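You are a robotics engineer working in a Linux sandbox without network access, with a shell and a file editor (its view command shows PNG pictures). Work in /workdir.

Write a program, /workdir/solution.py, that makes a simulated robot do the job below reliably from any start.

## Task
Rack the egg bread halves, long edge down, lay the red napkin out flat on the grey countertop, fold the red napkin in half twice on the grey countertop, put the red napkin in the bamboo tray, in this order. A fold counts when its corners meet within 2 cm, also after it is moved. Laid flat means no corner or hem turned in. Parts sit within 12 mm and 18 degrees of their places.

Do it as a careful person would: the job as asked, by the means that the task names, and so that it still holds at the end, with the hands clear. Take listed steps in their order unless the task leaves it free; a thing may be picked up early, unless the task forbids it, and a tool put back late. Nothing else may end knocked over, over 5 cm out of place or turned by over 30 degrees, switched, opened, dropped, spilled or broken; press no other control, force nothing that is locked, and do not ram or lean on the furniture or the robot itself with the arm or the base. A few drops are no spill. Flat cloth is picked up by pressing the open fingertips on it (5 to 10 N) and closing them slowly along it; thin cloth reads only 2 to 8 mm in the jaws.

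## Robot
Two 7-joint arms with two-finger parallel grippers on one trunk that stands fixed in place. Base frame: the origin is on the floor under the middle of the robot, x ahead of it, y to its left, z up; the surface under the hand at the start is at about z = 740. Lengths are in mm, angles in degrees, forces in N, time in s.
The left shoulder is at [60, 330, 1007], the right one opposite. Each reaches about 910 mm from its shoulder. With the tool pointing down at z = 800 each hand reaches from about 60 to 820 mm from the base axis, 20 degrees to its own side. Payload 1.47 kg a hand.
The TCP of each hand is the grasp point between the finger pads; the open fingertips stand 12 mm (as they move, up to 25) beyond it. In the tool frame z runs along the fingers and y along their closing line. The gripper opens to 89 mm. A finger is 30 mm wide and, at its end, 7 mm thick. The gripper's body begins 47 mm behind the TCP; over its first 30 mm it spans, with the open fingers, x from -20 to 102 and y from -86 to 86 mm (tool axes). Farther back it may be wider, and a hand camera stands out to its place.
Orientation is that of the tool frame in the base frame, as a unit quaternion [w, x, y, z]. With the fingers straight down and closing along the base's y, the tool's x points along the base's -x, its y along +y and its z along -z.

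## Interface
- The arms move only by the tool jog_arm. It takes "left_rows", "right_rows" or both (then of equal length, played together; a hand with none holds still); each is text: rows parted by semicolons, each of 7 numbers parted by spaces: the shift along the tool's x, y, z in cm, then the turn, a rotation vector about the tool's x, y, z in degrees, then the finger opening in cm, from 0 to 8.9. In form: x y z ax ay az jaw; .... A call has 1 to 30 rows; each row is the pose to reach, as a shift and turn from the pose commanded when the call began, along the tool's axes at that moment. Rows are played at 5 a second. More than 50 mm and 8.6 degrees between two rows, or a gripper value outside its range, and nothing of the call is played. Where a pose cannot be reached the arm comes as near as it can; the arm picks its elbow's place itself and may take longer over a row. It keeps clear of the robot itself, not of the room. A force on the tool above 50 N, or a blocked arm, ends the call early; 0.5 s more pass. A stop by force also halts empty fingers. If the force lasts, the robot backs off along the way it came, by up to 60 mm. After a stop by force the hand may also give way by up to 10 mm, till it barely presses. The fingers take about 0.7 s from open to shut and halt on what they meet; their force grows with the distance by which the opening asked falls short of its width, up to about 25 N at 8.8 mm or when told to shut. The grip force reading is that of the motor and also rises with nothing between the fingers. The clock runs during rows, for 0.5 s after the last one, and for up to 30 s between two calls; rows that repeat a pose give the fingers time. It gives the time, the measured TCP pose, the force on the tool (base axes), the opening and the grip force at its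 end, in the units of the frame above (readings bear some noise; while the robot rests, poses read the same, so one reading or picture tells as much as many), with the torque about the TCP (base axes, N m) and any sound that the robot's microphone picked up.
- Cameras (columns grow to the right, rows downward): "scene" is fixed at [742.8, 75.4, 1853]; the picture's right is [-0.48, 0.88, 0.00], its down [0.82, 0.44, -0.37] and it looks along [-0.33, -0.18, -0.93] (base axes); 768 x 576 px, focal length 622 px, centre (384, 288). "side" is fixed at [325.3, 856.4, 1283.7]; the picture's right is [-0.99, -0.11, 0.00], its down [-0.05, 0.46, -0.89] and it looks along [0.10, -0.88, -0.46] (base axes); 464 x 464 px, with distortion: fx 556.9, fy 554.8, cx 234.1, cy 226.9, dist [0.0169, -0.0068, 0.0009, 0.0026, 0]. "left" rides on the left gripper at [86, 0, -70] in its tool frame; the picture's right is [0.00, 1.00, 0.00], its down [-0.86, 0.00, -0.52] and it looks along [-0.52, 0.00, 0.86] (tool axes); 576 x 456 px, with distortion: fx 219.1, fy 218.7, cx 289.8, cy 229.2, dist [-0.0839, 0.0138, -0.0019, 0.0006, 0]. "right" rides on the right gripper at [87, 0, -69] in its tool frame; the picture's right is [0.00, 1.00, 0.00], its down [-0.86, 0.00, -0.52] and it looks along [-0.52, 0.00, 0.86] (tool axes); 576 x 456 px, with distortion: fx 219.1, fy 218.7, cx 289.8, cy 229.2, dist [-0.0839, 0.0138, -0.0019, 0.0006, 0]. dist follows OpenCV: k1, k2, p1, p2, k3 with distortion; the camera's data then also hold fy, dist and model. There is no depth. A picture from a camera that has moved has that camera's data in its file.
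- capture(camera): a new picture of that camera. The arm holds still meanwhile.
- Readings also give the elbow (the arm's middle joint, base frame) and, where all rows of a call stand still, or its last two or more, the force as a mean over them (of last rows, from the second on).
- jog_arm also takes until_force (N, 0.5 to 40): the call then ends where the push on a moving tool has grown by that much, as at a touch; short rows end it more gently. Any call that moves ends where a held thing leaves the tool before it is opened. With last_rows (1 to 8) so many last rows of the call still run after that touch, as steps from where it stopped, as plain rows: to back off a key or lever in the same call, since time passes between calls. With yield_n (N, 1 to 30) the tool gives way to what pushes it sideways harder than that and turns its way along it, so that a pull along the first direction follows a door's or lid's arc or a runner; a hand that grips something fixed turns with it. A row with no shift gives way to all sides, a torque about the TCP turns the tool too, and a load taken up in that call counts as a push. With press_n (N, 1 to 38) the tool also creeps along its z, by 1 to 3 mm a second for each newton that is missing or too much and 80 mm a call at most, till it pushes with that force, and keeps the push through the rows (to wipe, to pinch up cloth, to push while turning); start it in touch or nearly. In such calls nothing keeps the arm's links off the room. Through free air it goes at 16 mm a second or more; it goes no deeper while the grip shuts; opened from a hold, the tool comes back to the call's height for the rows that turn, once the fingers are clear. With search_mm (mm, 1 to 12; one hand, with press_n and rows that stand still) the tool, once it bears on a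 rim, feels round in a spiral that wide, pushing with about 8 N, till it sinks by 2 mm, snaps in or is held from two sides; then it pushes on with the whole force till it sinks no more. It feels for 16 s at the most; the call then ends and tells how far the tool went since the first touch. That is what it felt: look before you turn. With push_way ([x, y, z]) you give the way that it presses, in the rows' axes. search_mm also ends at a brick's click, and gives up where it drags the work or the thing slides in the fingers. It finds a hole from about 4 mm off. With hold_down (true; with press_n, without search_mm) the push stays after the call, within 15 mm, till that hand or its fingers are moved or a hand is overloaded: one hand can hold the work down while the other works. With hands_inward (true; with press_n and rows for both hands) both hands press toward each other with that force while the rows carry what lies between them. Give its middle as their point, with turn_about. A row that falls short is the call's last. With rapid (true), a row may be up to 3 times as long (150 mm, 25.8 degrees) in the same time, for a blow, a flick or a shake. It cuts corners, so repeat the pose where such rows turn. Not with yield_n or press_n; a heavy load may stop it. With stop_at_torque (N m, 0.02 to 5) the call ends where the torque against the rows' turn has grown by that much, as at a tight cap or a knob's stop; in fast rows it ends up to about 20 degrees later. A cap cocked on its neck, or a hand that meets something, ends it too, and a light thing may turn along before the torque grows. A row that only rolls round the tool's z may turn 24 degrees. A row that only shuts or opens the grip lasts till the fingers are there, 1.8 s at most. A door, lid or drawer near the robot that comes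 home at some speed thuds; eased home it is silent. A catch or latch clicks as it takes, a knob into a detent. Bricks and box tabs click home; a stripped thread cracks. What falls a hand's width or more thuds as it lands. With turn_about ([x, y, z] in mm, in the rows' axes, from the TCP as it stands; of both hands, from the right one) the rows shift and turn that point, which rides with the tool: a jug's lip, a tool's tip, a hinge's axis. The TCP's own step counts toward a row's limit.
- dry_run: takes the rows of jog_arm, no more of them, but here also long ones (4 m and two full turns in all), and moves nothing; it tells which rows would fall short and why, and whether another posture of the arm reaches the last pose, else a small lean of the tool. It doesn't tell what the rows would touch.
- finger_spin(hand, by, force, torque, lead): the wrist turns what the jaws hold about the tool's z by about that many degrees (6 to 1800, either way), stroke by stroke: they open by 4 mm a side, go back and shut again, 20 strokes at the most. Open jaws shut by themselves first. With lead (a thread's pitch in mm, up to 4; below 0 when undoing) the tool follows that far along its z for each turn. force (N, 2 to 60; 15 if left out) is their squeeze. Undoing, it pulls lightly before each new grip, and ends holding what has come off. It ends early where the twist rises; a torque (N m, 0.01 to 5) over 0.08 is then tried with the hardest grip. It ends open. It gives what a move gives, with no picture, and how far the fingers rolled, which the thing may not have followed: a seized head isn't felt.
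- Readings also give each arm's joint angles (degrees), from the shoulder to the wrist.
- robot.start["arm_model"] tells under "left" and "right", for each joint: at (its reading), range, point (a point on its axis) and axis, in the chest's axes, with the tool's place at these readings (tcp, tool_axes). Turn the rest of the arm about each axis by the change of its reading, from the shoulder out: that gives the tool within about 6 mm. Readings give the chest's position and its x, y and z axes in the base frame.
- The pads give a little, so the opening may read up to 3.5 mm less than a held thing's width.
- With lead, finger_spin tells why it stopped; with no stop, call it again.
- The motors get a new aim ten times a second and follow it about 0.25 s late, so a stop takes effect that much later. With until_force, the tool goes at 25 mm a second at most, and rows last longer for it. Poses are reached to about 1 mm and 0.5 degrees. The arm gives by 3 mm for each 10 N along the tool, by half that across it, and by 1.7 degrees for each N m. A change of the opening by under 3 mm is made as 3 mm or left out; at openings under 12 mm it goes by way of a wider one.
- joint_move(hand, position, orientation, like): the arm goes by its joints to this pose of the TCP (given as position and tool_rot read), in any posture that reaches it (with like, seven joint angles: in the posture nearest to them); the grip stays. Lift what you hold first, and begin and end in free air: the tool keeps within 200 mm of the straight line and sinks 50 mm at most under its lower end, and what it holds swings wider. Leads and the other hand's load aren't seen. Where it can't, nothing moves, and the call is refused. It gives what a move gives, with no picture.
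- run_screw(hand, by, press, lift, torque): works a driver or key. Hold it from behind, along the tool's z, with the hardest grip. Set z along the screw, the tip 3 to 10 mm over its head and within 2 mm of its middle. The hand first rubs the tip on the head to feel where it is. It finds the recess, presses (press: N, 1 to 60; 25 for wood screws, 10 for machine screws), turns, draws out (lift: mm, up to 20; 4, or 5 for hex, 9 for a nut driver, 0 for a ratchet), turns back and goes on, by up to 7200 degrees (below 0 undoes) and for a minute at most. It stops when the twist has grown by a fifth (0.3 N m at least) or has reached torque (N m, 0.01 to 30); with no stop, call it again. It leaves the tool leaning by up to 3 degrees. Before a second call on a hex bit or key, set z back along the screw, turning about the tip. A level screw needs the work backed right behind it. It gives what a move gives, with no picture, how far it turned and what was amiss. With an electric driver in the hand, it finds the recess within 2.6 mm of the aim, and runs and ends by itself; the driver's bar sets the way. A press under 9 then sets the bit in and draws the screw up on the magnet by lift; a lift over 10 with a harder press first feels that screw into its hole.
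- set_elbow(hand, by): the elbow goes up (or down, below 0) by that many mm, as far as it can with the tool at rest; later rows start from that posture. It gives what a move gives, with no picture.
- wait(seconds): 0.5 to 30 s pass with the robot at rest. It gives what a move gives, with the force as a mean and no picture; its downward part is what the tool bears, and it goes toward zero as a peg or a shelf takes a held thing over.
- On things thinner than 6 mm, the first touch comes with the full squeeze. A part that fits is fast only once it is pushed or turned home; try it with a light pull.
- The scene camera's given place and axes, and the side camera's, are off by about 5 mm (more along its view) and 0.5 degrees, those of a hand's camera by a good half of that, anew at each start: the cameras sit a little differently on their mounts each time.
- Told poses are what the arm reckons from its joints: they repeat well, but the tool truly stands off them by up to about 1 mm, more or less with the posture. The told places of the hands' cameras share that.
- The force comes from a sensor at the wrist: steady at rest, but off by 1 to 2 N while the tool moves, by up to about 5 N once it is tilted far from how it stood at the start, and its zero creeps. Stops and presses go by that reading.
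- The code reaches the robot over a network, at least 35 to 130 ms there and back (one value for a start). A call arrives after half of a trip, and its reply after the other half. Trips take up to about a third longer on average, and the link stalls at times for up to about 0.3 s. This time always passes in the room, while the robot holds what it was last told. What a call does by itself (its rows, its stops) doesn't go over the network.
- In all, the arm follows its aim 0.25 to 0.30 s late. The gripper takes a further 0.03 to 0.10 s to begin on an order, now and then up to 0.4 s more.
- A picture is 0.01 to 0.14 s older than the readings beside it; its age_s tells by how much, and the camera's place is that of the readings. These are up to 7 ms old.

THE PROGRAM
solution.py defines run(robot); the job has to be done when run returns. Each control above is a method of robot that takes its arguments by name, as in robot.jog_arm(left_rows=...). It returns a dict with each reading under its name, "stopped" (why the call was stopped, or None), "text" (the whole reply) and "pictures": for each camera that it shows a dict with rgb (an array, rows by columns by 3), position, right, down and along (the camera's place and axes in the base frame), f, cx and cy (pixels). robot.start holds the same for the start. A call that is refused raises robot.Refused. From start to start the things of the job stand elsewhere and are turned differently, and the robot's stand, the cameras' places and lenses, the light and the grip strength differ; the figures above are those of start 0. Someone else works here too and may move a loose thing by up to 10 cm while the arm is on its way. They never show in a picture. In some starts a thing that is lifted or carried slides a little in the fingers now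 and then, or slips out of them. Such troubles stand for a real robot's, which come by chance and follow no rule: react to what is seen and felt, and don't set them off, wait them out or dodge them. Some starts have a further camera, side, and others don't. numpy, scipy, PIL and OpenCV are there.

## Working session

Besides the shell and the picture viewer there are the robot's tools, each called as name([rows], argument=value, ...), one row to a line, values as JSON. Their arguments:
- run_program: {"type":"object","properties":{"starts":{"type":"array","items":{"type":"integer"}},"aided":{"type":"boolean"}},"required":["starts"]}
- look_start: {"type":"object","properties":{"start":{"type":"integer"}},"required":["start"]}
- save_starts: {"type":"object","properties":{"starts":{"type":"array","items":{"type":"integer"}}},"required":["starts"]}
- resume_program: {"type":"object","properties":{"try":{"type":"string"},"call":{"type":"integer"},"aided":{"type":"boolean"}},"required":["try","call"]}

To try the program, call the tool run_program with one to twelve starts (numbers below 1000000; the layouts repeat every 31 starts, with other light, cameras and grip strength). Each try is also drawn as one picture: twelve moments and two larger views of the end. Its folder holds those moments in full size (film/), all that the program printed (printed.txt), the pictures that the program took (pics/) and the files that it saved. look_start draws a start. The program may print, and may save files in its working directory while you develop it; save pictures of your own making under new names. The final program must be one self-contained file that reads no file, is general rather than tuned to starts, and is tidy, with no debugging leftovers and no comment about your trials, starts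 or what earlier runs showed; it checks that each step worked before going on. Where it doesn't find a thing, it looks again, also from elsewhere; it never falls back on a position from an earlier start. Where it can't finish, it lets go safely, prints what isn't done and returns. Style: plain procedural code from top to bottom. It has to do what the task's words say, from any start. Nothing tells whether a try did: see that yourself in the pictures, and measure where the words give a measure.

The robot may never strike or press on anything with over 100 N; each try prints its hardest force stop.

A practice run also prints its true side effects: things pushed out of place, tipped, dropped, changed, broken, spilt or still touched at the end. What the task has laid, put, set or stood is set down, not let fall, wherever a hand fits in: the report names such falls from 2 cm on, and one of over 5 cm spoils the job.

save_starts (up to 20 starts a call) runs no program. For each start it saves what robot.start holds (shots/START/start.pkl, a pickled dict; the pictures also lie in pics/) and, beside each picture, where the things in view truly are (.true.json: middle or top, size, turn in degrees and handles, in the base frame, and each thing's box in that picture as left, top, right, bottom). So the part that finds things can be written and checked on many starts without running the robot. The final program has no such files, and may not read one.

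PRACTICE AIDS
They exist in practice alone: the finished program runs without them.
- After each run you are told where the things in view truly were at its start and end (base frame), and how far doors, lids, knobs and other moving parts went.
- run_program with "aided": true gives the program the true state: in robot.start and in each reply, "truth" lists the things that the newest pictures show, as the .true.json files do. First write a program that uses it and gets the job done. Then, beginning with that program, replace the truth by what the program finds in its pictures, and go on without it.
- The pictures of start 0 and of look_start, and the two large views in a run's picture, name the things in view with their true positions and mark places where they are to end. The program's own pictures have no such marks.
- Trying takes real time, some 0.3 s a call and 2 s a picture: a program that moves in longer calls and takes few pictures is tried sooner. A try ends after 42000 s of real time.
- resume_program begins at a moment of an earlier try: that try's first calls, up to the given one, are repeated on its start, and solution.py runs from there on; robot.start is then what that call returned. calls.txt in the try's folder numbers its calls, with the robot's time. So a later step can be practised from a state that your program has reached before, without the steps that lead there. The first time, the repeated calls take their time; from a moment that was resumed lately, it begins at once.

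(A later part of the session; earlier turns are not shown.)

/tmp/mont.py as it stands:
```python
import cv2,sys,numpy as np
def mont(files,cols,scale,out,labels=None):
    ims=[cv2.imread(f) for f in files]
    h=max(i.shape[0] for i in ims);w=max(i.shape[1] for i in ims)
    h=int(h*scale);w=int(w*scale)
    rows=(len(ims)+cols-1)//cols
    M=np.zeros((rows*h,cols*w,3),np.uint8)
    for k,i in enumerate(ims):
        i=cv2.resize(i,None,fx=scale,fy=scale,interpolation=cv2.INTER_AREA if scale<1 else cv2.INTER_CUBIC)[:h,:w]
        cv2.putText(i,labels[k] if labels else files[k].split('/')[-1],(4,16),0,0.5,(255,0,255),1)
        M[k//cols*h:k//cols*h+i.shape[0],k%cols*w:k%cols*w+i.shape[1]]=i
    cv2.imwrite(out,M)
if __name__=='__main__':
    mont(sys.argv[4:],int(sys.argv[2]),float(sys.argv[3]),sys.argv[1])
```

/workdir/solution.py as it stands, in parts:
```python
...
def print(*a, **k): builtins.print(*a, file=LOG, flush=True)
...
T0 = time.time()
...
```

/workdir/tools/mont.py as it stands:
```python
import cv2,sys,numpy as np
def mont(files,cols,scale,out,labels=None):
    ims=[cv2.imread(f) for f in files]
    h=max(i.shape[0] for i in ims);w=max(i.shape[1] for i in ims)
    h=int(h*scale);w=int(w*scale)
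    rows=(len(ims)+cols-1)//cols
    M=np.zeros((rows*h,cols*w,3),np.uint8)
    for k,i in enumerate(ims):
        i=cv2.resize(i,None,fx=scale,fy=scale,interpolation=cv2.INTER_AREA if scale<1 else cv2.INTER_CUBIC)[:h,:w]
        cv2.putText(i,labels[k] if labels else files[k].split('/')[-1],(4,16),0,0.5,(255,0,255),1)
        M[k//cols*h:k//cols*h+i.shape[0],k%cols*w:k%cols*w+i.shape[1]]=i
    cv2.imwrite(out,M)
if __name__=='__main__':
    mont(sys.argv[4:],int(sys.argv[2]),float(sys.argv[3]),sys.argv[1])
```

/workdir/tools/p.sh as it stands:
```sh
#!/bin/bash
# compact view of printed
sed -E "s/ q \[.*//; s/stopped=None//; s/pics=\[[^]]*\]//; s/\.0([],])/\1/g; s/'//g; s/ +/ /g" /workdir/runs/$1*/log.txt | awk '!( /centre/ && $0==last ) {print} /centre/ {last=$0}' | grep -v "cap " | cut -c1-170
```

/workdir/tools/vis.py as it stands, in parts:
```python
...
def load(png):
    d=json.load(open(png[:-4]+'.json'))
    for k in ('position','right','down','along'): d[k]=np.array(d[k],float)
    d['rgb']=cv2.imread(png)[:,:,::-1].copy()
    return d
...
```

View /workdir/view/a.png

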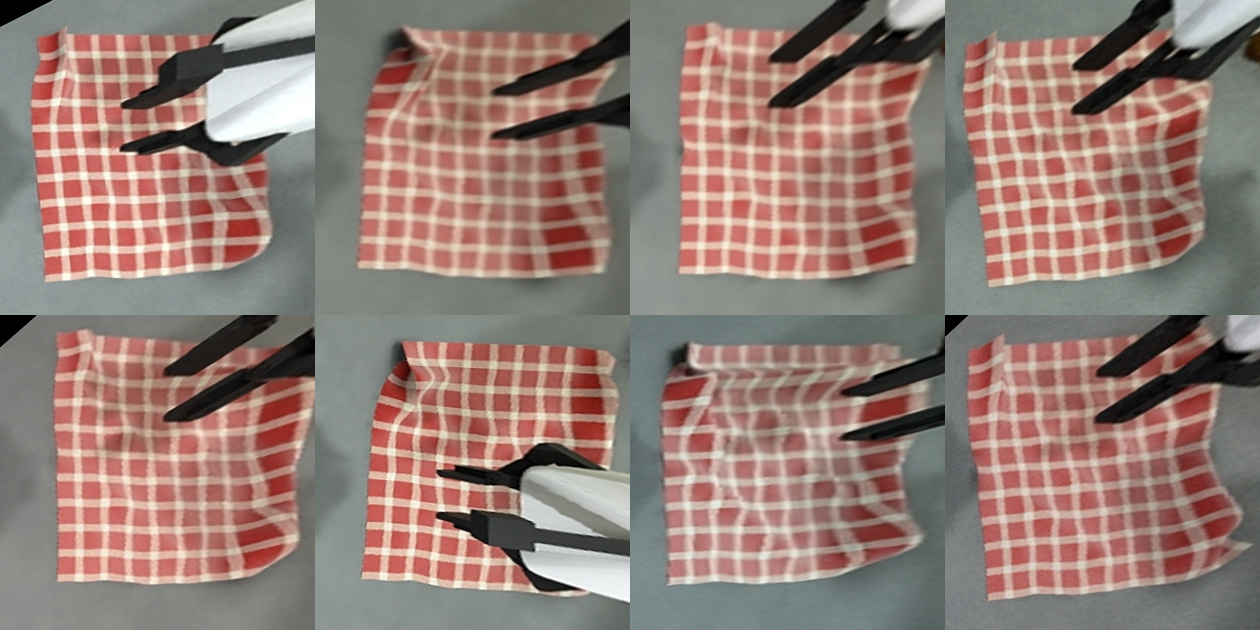

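```bash
cd /workdir; grep -h "stopped=" runs/015_start*/log.txt runs/014_start*/log.txt | grep -v "stopped=None" | cut -c1-260; tools/p.sh 015_start310 | tail -32 | cut -c1-150 | grep -v centre | head -24; tools/p.sh 015_start93 | tail -32 | cut -c1-150 | grep -v centre
```

```text
[  213.7s real, sim 23.1] jog ['left', 'right'] 10 stopped=stopped in row 3 (left hand): the held thing left the tool; the commanded pose is now the measured one pics=[]
[  409.0s real, sim 40.9] jog ['left', 'right'] 2 stopped=stopped in row 1 (left hand): the arm was blocked (hand on the other arm); the commanded pose is now the measured one pics=[]
[  206.3s real, sim 24.0] jog ['left', 'right'] 10 stopped=stopped in row 3 (left hand): the held thing left the tool; the commanded pose is now the measured one pics=[]
[  200.4s real, sim 23.6] jog ['left', 'right'] 10 stopped=stopped in row 3 (left hand): the held thing left the tool; the commanded pose is now the measured one pics=[]
[  262.3s real, sim 26.5] jog ['left', 'right'] 10 stopped=stopped in row 3 (left hand): the held thing left the tool; the commanded pose is now the measured one pics=[]
[  209.6s real, sim 22.8] jog ['left', 'right'] 10 stopped=stopped in row 3 (left hand): the held thing left the tool; the commanded pose is now the measured one pics=[]
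 left [360.1, 257.4, 820.3] err [ 0.1 -0.1 0.3] F [0.1, -1.1, 0.9] jaw 18.5 0.2
 right [359.6, -31.5, 820.1] err [-0.4 -0.5 0.1] F [-0.1, -0.2, 0.3] jaw 17.9 0.0
[ 427.8s real, sim 53.6] jog [left, right] 12 
 left [400.3, 519.1, 950.7] err [ 0.3 -0.9 0.7] F [-0.3, 0, 0.1] jaw 18.5 0.1
 right [459.9, 99.2, 899.3] err [-0.1 -0.8 -0.7] F [0.2, -0.2, 0] jaw 50.4 0.1
[ 432.5s real, sim 55] jog [right] 3 
 right [509.6, 112.1, 779.3] err [-0.4 -0.4 0.4] F [0.1, -0.3, -0.3] jaw 84.0 0.1
[ 436.6s real, sim 55.9] jog [right] 1 
 right [509.9, 113.1, 758.6] err [-0.1 0.6 0.7] F [-0.1, -0.2, -0.2] jaw 84.0 0.0
[ 450.1s real, sim 57.8] raw 
 right [511.8, 114.2, 755.9] F [0.3, -0.6, 6.9] jaw 84.4 2.8
[ 485.0s real, sim 61.6] raw 
 right [512.1, 115, 767.1] F [-0.3, 0.2, 8] jaw 4.0 3.1
[ 497.0s real, sim 62.7] raw 
 right [512.1, 115, 767.1] F [-0.2, 0.3, 8] jaw 4.0 3.0
[ 517.5s real, sim 64.5] jog [right] 6 
 right [508.7, 111, 864.7] err [-1.3 -1.5 -5.3] F [0.1, -0.1, 0] jaw 2.9 28.1
[ 534.9s real, sim 66.3] jog [right] 6 
 right [509, 212.4, 918.9] err [ -1. -27.6 -16.1] F [-0.1, 0.1, -0.5] jaw 2.9 27.7
[ 543.4s real, sim 67.1] path [right] 17 
 right [509.3, 212.3, 919.2] err [ -0.7 272.3 141.2] F [-0.1, 0, -0.5] jaw 2.9 27.9
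[ 555.0s real, sim 68.5] jog [right] 1 
 right [509.3, 212.3, 919.3] err [0. 0. 0.1] F [-0.1, 0.1, -0.3] jaw 25.6 0.1
[ 565.3s real, sim 73.7] jog [right] 23 
 left [359.8, 252.2, 819.6] err [-0.2 0.2 -0.4] F [-0.4, -0.3, -0.2] jaw 18.5 0.0
 right [359.8, -27, 819.9] err [-0.2 0.5 -0.1] F [-0.2, -0.1, 0.3] jaw 18.5 0.0
[ 475.7s real, sim 56.2] jog [left, right] 12 
 left [400.1, 519.3, 950.8] err [ 0.1 -0.7 0.8] F [-0.4, -0.4, 0.4] jaw 18.5 0.1
 right [459.8, 100.3, 899.7] err [-0.2 0.3 -0.3] F [-0.5, 0.3, 0.3] jaw 49.7 0.0
[ 482.6s real, sim 57.6] jog [right] 3 
 right [483.4, 105.1, 783.7] err [ 0.1 -0.4 0.2] F [-0.1, 0, 0.3] jaw 70.1 0.1
[ 489.1s real, sim 58.4] jog [right] 1 
 right [484.3, 104.9, 762.8] err [ 1.1 -0.6 0.3] F [-0.3, 0.1, 0.3] jaw 70.1 0.0
[ 502.1s real, sim 59.6] raw 
 right [484.9, 106.4, 760] F [-0.4, -0.7, 7.8] jaw 70.8 2.1
[ 539.8s real, sim 63] raw 
 right [485.2, 107.6, 766.2] F [-0.3, 0, 8.3] jaw 3.1 28.3
[ 555.5s real, sim 64.2] raw 
 right [485.2, 107.6, 766.2] F [-0.6, -0.4, 8.4] jaw 3.1 28.1
[ 583.5s real, sim 66] jog [right] 6 
 right [481.4, 103.2, 864.3] err [-1.9 -2.3 -5.7] F [-0.5, -0.1, 0.2] jaw 2.4 28.4
[ 612.2s real, sim 68.1] jog [right] 7 
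 right [482.7, 230.7, 930.6] err [-0.6 -9.3 -4.4] F [-0.4, 0.1, 0] jaw 2.4 27.5
[ 670.6s real, sim 72.1] path [right] 17 
 right [484.3, -59.4, 778.2] err [1.1 0.6 0.2] F [0.7, 0.9, 0] jaw 2.4 27.8
[ 687.0s real, sim 73.6] jog [right] 1 
 right [484.1, -59.9, 778] err [-0.2 -0.5 -0.2] F [-0.1, 0.3, -0.1] jaw 25.7 0.1
[ 692.5s real, sim 75] jog [right] 4 
 right [483.8, -105, 815.3] err [0.6 0. 0.3] F [0, 0.2, -0.2] jaw 25.7 0.0
[ 695.4s real, sim 76.5] jog [right] 4 
 right [522.5, 0.4, 900] err [-0.8 0.4 0. ] F [-0.6, 0.4, 0.8] jaw 69.6 0.1
```

```bash
cd /workdir; for r in 015_start0 015_start62 015_start155 014_start124 014_start155; do echo == $r; grep -E "^ +(left|right) \[(2[67]|4[89]|50|6[4-8]).*, (10[6-8].|77.|76.)\..\]" runs/$r/log.txt | sed -E 's/ q .*//; s/err \[[^]]*\]//' | grep left | head -5; done; python3 tools/mont.py view/a.png 3 0.6 runs/015_start0/film/0[3-8]*.png
```

```text
== 015_start0
     left [499.9, 200.1, 1076.2]  F [0.5, 0.1, -0.5] jaw 2.0 20.6
     left [269.5, 223.2, 1070.1]  F [-0.3, -14.6, 0.0] jaw 2.4 20.7
     left [647.7, 221.1, 775.4]  F [-0.4, -16.4, 0.3] jaw 2.4 20.9
     left [678.7, 223.1, 767.6]  F [-0.3, -21.4, 0.3] jaw 2.4 20.8
     left [679.5, 222.8, 765.9] F [-0.1, -20.9, 0.2] jaw 2.4 21.1
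== 015_start62
     left [499.0, 200.5, 1075.8]  F [0.3, 0.0, -0.1] jaw 1.9 27.7
     left [269.3, 222.0, 1069.7]  F [0.3, -13.9, 0.3] jaw 1.9 28.0
     left [648.9, 220.8, 776.6]  F [0.2, -17.0, 0.0] jaw 1.9 27.7
     left [679.9, 222.1, 770.3]  F [-1.3, -21.8, 4.3] jaw 1.9 27.7
     left [680.1, 222.4, 770.5] F [-0.8, -21.5, 3.1] jaw 1.9 28.0
== 015_start155
     left [499.5, 201.8, 1075.4]  F [0.4, 0.2, -0.5] jaw 1.9 25.2
     left [268.7, 223.0, 1070.6]  F [0.1, -13.3, 0.0] jaw 1.9 25.4
     left [647.7, 221.4, 774.2]  F [-0.1, -16.1, 0.3] jaw 1.9 25.1
     left [678.9, 223.3, 768.7]  F [0.2, -21.1, 0.0] jaw 2.4 25.5
     left [679.4, 223.6, 767.1] F [-0.2, -20.5, 0.3] jaw 2.4 25.6
== 014_start124
     left [502.5, 201.6, 1075.7]  F [-0.4, 0.0, -0.7] jaw 2.0 21.3
     left [268.5, 237.0, 1069.1]  F [0.0, -3.2, -0.2] jaw 2.0 21.6
     left [651.0, 236.8, 776.1]  F [0.1, -2.9, 0.1] jaw 2.0 21.9
     left [679.0, 237.6, 768.6]  F [0.0, -3.8, -0.1] jaw 2.0 21.5
     left [681.1, 258.8, 766.4]  F [0.0, 0.2, 0.2] jaw 44.7 0.1
== 014_start155
     left [500.5, 202.6, 1076.1]  F [0.4, 1.1, -0.1] jaw 1.9 17.1
     left [270.7, 236.0, 1070.1]  F [-0.1, -1.0, 0.1] jaw 1.9 16.7
     left [649.4, 238.4, 773.7]  F [0.8, -0.9, 0.6] jaw 1.9 16.4
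     left [679.8, 237.0, 768.8]  F [0.5, -2.4, 0.8] jaw 1.9 16.4
     left [679.6, 258.0, 767.7]  F [0.4, 0.0, -0.1] jaw 44.8 0.2
```

View /workdir/view/a.png

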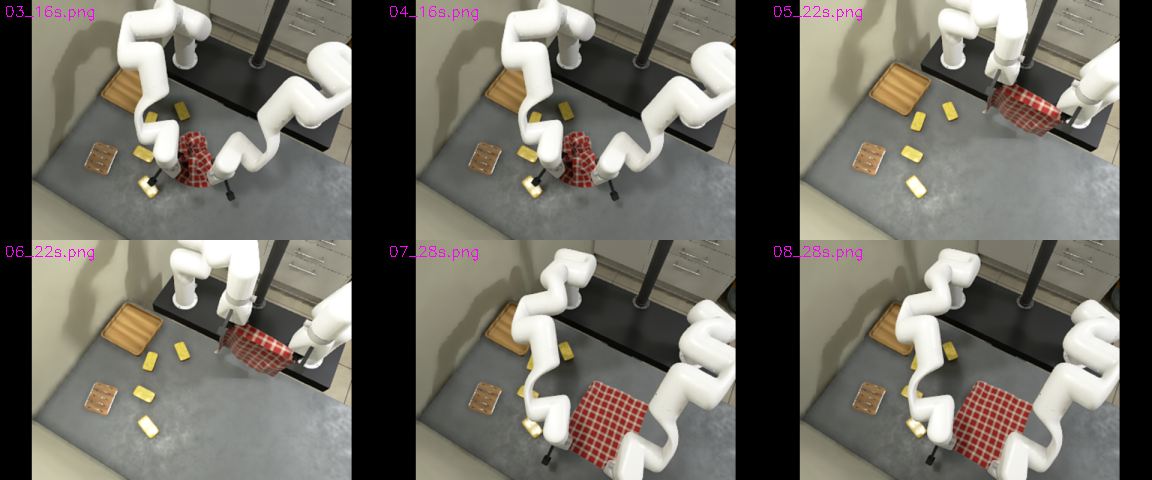

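```bash
cd /workdir; mkdir -p src; cat > src/a_motion.py <<'E'
import math

import cv2
import numpy as np
from scipy import ndimage
from scipy.optimize import least_squares
from scipy.spatial.transform import Rotation

HANDS = ('left', 'right')
TABLE = 740.0
KEEP = float('nan')

now = {}
jaws = {}


class Trouble(Exception):
    """A step could not be done."""


# ---------------------------------------------------------------- geometry

def wrap(angle, period=360.0):
    return (angle + period / 2) % period - period / 2


def unit(angle):
    return np.array([math.cos(math.radians(angle)), math.sin(math.radians(angle))])


def heading(vector):
    return math.degrees(math.atan2(vector[1], vector[0]))


def length(vector):
    return float(np.linalg.norm(vector))


def frame(yaw, lean=(0, 0)):
    """Tool axes: fingers down, camera toward yaw, then the wrist leant along lean (degrees)."""
    c, s = unit(yaw)
    upright = np.array([[c, s, 0], [s, -c, 0], [0, 0, -1]])
    return Rotation.from_rotvec([-lean[1], lean[0], 0], degrees=True).as_matrix() @ upright


def yaw_and_lean(axes):
    back = -axes[:, 2]
    tilt = math.degrees(math.atan2(length(back[:2]), back[2]))
    lean = back[:2] * tilt / max(length(back[:2]), 1e-9)
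    upright = Rotation.from_rotvec([lean[1], -lean[0], 0], degrees=True).as_matrix() @ axes
    return heading(upright[:, 0]), lean


def tip_length(opening):
    """How far the fingertips stand beyond the TCP."""
    return math.sqrt(55 ** 2 - (opening / 2 - 8.5) ** 2) - 29.7


def shoulder(hand):
    return np.array(now['chest position']) + now['arm_model'][hand]['point'][0]


def slack(hand, point, lean=(0, 0)):
    """Reach that the arm has to spare at this pose (mm)."""
    along = frame(0, lean)[:, 2]
    wrist = np.asarray(point, float) - 247 * along - shoulder(hand)
    axial = wrist @ along
    return 649 - math.hypot(axial, length(wrist - axial * along) - 76)


def outward(hand, point):
    return heading(np.asarray(point)[:2] - shoulder(hand)[:2])


def easy_yaw(hand, point, yaw):
    """Of the two yaws with the same closing line, the one farther from the wrist's stop."""
    base = outward(hand, point)
    return base + wrap(yaw - base, 180)


def reach_lean(hand, point, spare=25):
    """The least lean toward the shoulder that brings the point within reach."""
    toward = -unit(outward(hand, point))
    for tilt in range(0, 60, 2):
        if slack(hand, point, toward * tilt) >= spare:
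            break
    return toward * tilt


# ---------------------------------------------------------------- motion

def note(reply):
    now.update({key: value for key, value in reply.items() if key != 'pictures' and value is not None})
    now['stopped'] = reply.get('stopped')
    return reply


def position(hand):
    return np.array(now[hand + '_position'], float)


def axes_of(hand):
    w, x, y, z = now[hand + '_tool_rot']
    return Rotation.from_quat([x, y, z, w]).as_matrix()


def opening(hand):
    return now[hand + '_opening']


def force(hand):
    return np.array(now[hand + '_force'], float)


def at(xy=(KEEP, KEEP), z=KEEP, yaw=KEEP, lean=(KEEP, KEEP), jaw=KEEP):
    """A waypoint; what is left out stays as it was."""
    return np.array([xy[0], xy[1], z, yaw, lean[0], lean[1], jaw], float)


def here(hand):
    yaw, lean = yaw_and_lean(axes_of(hand))
    point = position(hand)
    return at(point, point[2], yaw, lean, jaws[hand])


def play(robot, rows, **options):
    """Plays rows (mm and degrees, in tool axes) for one hand or both."""
    text = {hand + '_rows': '; '.join(' '.join(f'{v:.3f}' for v in np.multiply(row, [.1, .1, .1, 1, 1, 1, .1]))
                                     for row in rows[hand]) for hand in rows}
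    note(robot.jog_arm(**text, **options))
    for hand in rows:
        jaws[hand] = rows[hand][-1][6]
    return not now['stopped']


def waypoints(hand, targets):
    """Fills in a hand's waypoints, with yaws that keep the wrist off its stop."""
    path = [here(hand)]
    for target in targets:
        path.append(np.where(np.isnan(target), path[-1], target))
    for point in path:
        base = outward(hand, point[:2] + 4 * point[4:6])
        point[3] = base + wrap(point[3] - base)
    return path


def move(robot, targets, step=45, turn=8, hold=0, **options):
    """Moves the hands together through their waypoints; False where the robot stopped on the way."""
    paths = {hand: waypoints(hand, np.atleast_2d(points)) for hand, points in targets.items()}
    poses = {hand: [] for hand in paths}
    for leg in range(len(next(iter(paths.values()))) - 1):
        spans = {hand: path[leg + 1] - path[leg] for hand, path in paths.items()}
        count = max(max(math.ceil(length(span[:3]) / step), math.ceil((abs(span[3]) + length(span[4:6])) / turn), 1)
                    for span in spans.values())
        for hand, path in paths.items():
            poses[hand] += [path[leg] + spans[hand] * k / count for k in range(1, count + 1)]
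    for hand in poses:
        poses[hand] += [poses[hand][-1]] * hold
    for first in range(0, len(next(iter(poses.values()))), 30):
        rows = {}
        for hand in poses:
            start, axes = position(hand), axes_of(hand)
            rows[hand] = [[*(axes.T @ (pose[:3] - start)),
                           *Rotation.from_matrix(axes.T @ frame(pose[3], pose[4:6])).as_rotvec(degrees=True), pose[6]]
                          for pose in poses[hand][first:first + 30]]
        try:
            if not play(robot, rows, **options):
                return False
        except robot.Refused:
            return False
    return all(length(position(hand) - paths[hand][-1][:3]) < 12 for hand in paths)


def dwell(robot, hands, rows=2, jaw=None, **options):
    """Rows in place, at a new opening if one is given."""
    return play(robot, {hand: [[0, 0, 0, 0, 0, 0, jaws[hand] if jaw is None else jaw]] * rows for hand in hands}, **options)


def repose(robot, hand, point, yaw, lean=(0, 0)):
    """Brings the arm to a pose by its joints, with the elbow up and the wrist in mid range."""
    x, y, z, w = Rotation.from_matrix(frame(yaw, lean)).as_quat()
    swing = outward(hand, point) * (-1 if hand == 'left' else 1)
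    note(robot.joint_move(hand=hand, position=[float(v) for v in point], orientation=[w, x, y, z],
                          like=[swing, 0, 0, 90, 0, 90, 0]))
E
cat > src/dev_log.py <<'E'


# ---------------------------------------------------------------- DEV
import os, time, traceback, builtins
START = int(os.getcwd().split('start')[-1].split('_')[0])
LOG = open('log.txt', 'a'); T0 = time.time(); TRUTH = {}
def log(*a): builtins.print(*a, file=LOG, flush=True)
def say(*a): builtins.print(*a); log('##', *a)
class Spy:
    def __init__(s, r): s.r = r; s.Refused = r.Refused; s.start = r.start; s.n = 0; s.truth(r.start)
    def truth(s, r):
        T = r.get('truth') or []
        for t in T: TRUTH[t['name']] = t
        B = [t for t in T if 'bread' in t['name']]
        if B: TRUTH['breads'] = B
        return T
    def __getattr__(s, name):
        def f(**kw):
            try: r = getattr(s.r, name)(**kw)
            except s.Refused as e: log('REFUSED', name, str(e)[:200]); raise
            s.n += 1; T = s.truth(r)
            who = [f.name for f in traceback.extract_stack()[:-1] if f.name not in ('play', 'move', 'dwell', 'f', 'run', '<module>', '<dictcomp>', '<listcomp>', '_run_code', '_run_module_as_main')][-1]
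            ex = {k: v for k, v in kw.items() if not k.endswith('_rows') and k not in ('position', 'orientation', 'like')}
            line = f"{s.n} {time.time()-T0:.0f}s t={r.get('time')} {who} {name[:3]} {' '.join(f'{k}={v}' for k, v in ex.items())}"
            if name != 'capture':
                for h in HANDS:
                    if (h + '_rows' in kw or kw.get('hand') == h) and h + '_position' in r:
                        w, x, y, z = r[h + '_tool_rot']; yw, ln = yaw_and_lean(Rotation.from_quat([x, y, z, w]).as_matrix())
                        line += f" |{h[0]} {np.round(r[h+'_position']).astype(int).tolist()} y{yw:.0f} l{ln[0]:.0f},{ln[1]:.0f} F{np.round(r[h+'_force'],1).tolist()} j{r[h+'_opening']}/{r[h+'_grasp_force']} q7={r[h+'_joint angles'][6]:.0f}".replace(', ', ',')
            elif any(t['name'] == 'red napkin' for t in T): line += f" nap {nap()} {TRUTH['red napkin']['lies_open']}"
            if r.get('stopped'): line += ' STOP ' + r['stopped'][:90]
            if 'sound' in r.get('text', '') : line += ' SOUND ' + r['text'][r['text'].index('sound'):][:60]
            log(line)
            return r
        return f
def nap(): return str(np.array(TRUTH['red napkin']['own_corners']).astype(int).tolist()).replace(', ', ',')
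def ncorners(): return np.array(TRUTH['red napkin']['own_corners'], float)
def spread():
    C = ncorners(); return round(max(np.linalg.norm(a - b) for a in C for b in C))
def run(robot):
    robot = Spy(robot); note(robot.start)
    if 'arm_model' not in now: now['arm_model'] = {'left': {'point': [[60, 330, 0]]}, 'right': {'point': [[60, -330, 0]]}}
    if 'left_position' not in now: note(robot.wait(seconds=0.5))
    for h in HANDS: jaws[h] = 0 if opening(h) < 9 else min(88, opening(h))
    try: main(robot)
    except Exception as e: say('EXC', repr(e)[:100], [(f.name, f.lineno) for f in traceback.extract_tb(e.__traceback__)][-4:])
E
cat > dev/e9.py <<'E'
def cap(robot, c): return robot.capture(camera=c)['pictures'][c]
def pinch(robot, spots, width, press=7, floor=TABLE, over=25):
    z = floor + tip_length(width)
    move(robot, {h: [at(p, z + over, a, (0, 0), width)] for h, (p, a) in spots.items()})
    move(robot, {h: [at(p, z + 4, a, (0, 0))] for h, (p, a) in spots.items()}, step=30)
    dwell(robot, spots, 3, press_n=press)
    ws = np.linspace(width, 0, int(width / 5) + 1)[1:]
    rows = [[0, 0, tip_length(width) - tip_length(v), 0, 0, 1.0 * (k % 2), v] for k, v in enumerate(ws)]
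    play(robot, {h: rows for h in spots}, press_n=press)
    a = [(opening(h), now[h + '_grasp_force']) for h in spots]
    play(robot, {h: [[0, 0, -z, 0, 0, 0, 0] for z in (1.5, 3, 4, 4, 4)] for h in spots})
    return [(*b, opening(h), now[h + '_grasp_force']) for b, h in zip(a, spots)]
def stretch(robot, most):
    d = (position('left') - position('right'))[:2]; gap = length(d); d /= gap
    move(robot, {'left': at(position('left')[:2] + d * (most - gap))}, step=3, until_force=2.5)
    dwell(robot, HANDS, 2)
    pull = (force('right') - force('left'))[:2] @ d / 2
    gap = length((position('left') - position('right'))[:2])
    return gap - max(0, pull - 1) * 1.0, pull
def prep0(robot, k):
    repose(robot, 'right', [560, -200, 900], 0); repose(robot, 'left', [480, 120, 900], 40)
    dep, w = [(20, 40), (17, 34), (24, 40)][k]
    A = np.array([501, 114]) + (dep + 2) * np.array([.79, -.61]) + 13 * np.array([-.5, -.87])
    B = np.array([588, -142]) + dep * np.array([.21, .98]) + 13 * np.array([-.97, .26])
    a = pinch(robot, {'left': (A, 52), 'right': (B, -13)}, w, over=50)
    yc = 70
    move(robot, {'left': at((400, yc + 115), 1100, 0), 'right': at((400, yc - 125), 1100, 0)}, step=35)
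    g, pull = stretch(robot, 320)
    pts = [(240, 1100), (300, 1060), (380, 1035), (655, 778), (685, 768)]
    move(robot, {h: [at((pts[0][0], yc + s * g / 2), pts[0][1])] for h, s in zip(HANDS, (1, -1))}, step=30, hold=1)
    move(robot, {h: [at((x, yc + s * g / 2), z) for x, z in pts[1:]] for h, s in zip(HANDS, (1, -1))}, step=30)
    move(robot, {h: [at((685, yc + s * (g / 2 + 18 * t / 4)), jaw=45 * t / 4) for t in (1, 2, 3, 4)] + [at(z=830)] for h, s in zip(HANDS, (1, -1))})
    move(robot, {'left': at((540, yc + 150), 850, 90, jaw=40), 'right': at((540, yc - 150), 850, -90, jaw=40)})
    cap(robot, 'left'); cap(robot, 'right'); C = ncorners()[:, :2]
    say('flat', (dep, w), [b[2:] for b in a], round(g), round(pull, 1), TRUTH['red napkin']['lies_open'], nap())
    if TRUTH['red napkin']['lies_open'] < 0.88: raise Trouble('not flat')
    L = C[np.argsort(-C[:, 1])]; A = L[:2].mean(0) - [0, 15]; B = L[2:].mean(0) + [0, 15]
    pinch(robot, {'left': (A, 90), 'right': (B, -90)}, 40)
    Y = {'left': A[1], 'right': B[1]}
    move(robot, {h: at((680, Y[h]), 945) for h in HANDS}, step=25, hold=1)
    move(robot, {h: [at((x, Y[h]), z, lean=(-t, 0)) for x, z, t in [(630, 905, 0), (560, 885, 0), (430, 774, 25), (400, 770, 25)]] for h in HANDS}, step=22)
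    move(robot, {h: [at(z=773, jaw=18)] for h in HANDS}, hold=2)
    move(robot, {h: [at((370, Y[h]), 820)] for h in HANDS}, step=20)
    move(robot, {'left': at((400, 520), 950, 0, (0, 0)), 'right': at((470, yc), 900, 0, (0, 0), 84)})
    cap(robot, 'right')
def follow(robot, h, pts, end, d, **kw):
    return move(robot, {h: [at(end + d * s, z, lean=d * t) for s, z, t in pts]}, step=22, **kw)
V2 = [(82, 84), (105, 84), (125, 84), (105, 70)]
def main(robot):
    k = START // 31 % 12; off, w = V2[k % 4]; T = k // 4; R = 'right'
    prep0(robot, k % 3)
    C = ncorners(); x0 = C[:, 0].mean() - 164; y0 = C[:, 1].mean()
    P = np.array([x0 + off, y0]); s1 = nap()
    a = pinch(robot, {R: (P, 0)}, w, 8)
    cap(robot, R)
    d = np.array([0, -1.]); end = np.array([P[0] - 30, -85])
    move(robot, {R: [at(z=870), at(end - 280 * d, 935)]}, step=22, hold=2)
    cap(robot, 'side'); zs = ncorners()[:, 2].astype(int).tolist()
    follow(robot, R, [(-235, 900, 0), (-140, 880, 0), (-25, 787, 25), (0, 779, 25)], end, d)
    cap(robot, 'side')
    dwell(robot, [R], 2, jaw=26)
    move(robot, {R: at(end + 45 * d, 815)}, step=15)
    move(robot, {R: at(end + [10, 60], 900, 0, (0, 0), 70)})
    cap(robot, 'side'); cap(robot, R)
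    say('FOLD2', (off, w), a, zs, 'spread', spread(), nap())
    if spread() > 40: return
    c = ncorners()[:, :2].mean(0); ctr = c - 82
    tray = np.array([336, -463.]); d = np.array([1., 0])
    if T == 0: a = pinch(robot, {R: (ctr + [0, -82 + 22], 0)}, 70, 8, 742); yaw = 90; e = 50
    elif T == 1: a = pinch(robot, {R: (ctr + [0, -82 + 42], 0)}, 76, 8, 742); yaw = 90; e = 30
    else: a = pinch(robot, {R: (ctr + [8, 82 - 20], 90)}, 80, 8, 742); yaw = 0; e = 62
    cap(robot, R)
    p = position(R); s = 1 if T < 2 else -1
    move(robot, {R: [at(p[:2] + [0, 30 * s], p[2] + 90), at(p[:2] + [0, 50 * s], 965)]}, step=20)
    cap(robot, 'side'); zs = ncorners()[:, 2].astype(int).tolist()
    end = tray + d * e
    move(robot, {R: [at((300, -280), 965, yaw), at(tray - d * 150, 965)]}, step=28, turn=6, hold=2)
    s0 = -150 - e
    follow(robot, R, [(s0 + 10, 915, 0), (s0 + 90, 890, 0), (-15, 800, 15), (0, 785, 15)], end, d)
    cap(robot, 'scene')
    if T < 2: dwell(robot, [R], 2, jaw=26)
    else: move(robot, {R: [at(jaw=j) for j in (16, 32, 48, 64, 80)]})
    move(robot, {R: at(end + (35 if T < 2 else 0) * d, 815)}, step=15)
    move(robot, {R: at(tray + 20, 900, lean=(0, 0), jaw=80)})
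    cap(robot, R)
    say('TRAY', T, a, zs, 'spread', spread(), TRUTH['red napkin']['centre'], nap())
E
cat src/a_motion.py src/dev_log.py dev/e9.py > solution.py; python3 - <<'E'
import os; os.makedirs('/tmp/x_start0',exist_ok=True); os.chdir('/tmp/x_start0')
import runpy, pickle, numpy as np
g=runpy.run_path('/workdir/solution.py')
st=pickle.load(open('/workdir/shots/0/start.pkl','rb')); g['note'](st)
print(g['frame'](0), g['frame'](30,(20,0))[:,2], g['yaw_and_lean'](g['frame'](30,(20,-10))), g['slack']('right',[509.3,212.3,919]))
E
```

```text
[[ 1.  0.  0.]
 [ 0. -1.  0.]
 [ 0.  0. -1.]] [-0.34202014  0.         -0.93969262] (30.000000000000004, array([ 20., -10.])) 0.923242339421563
```

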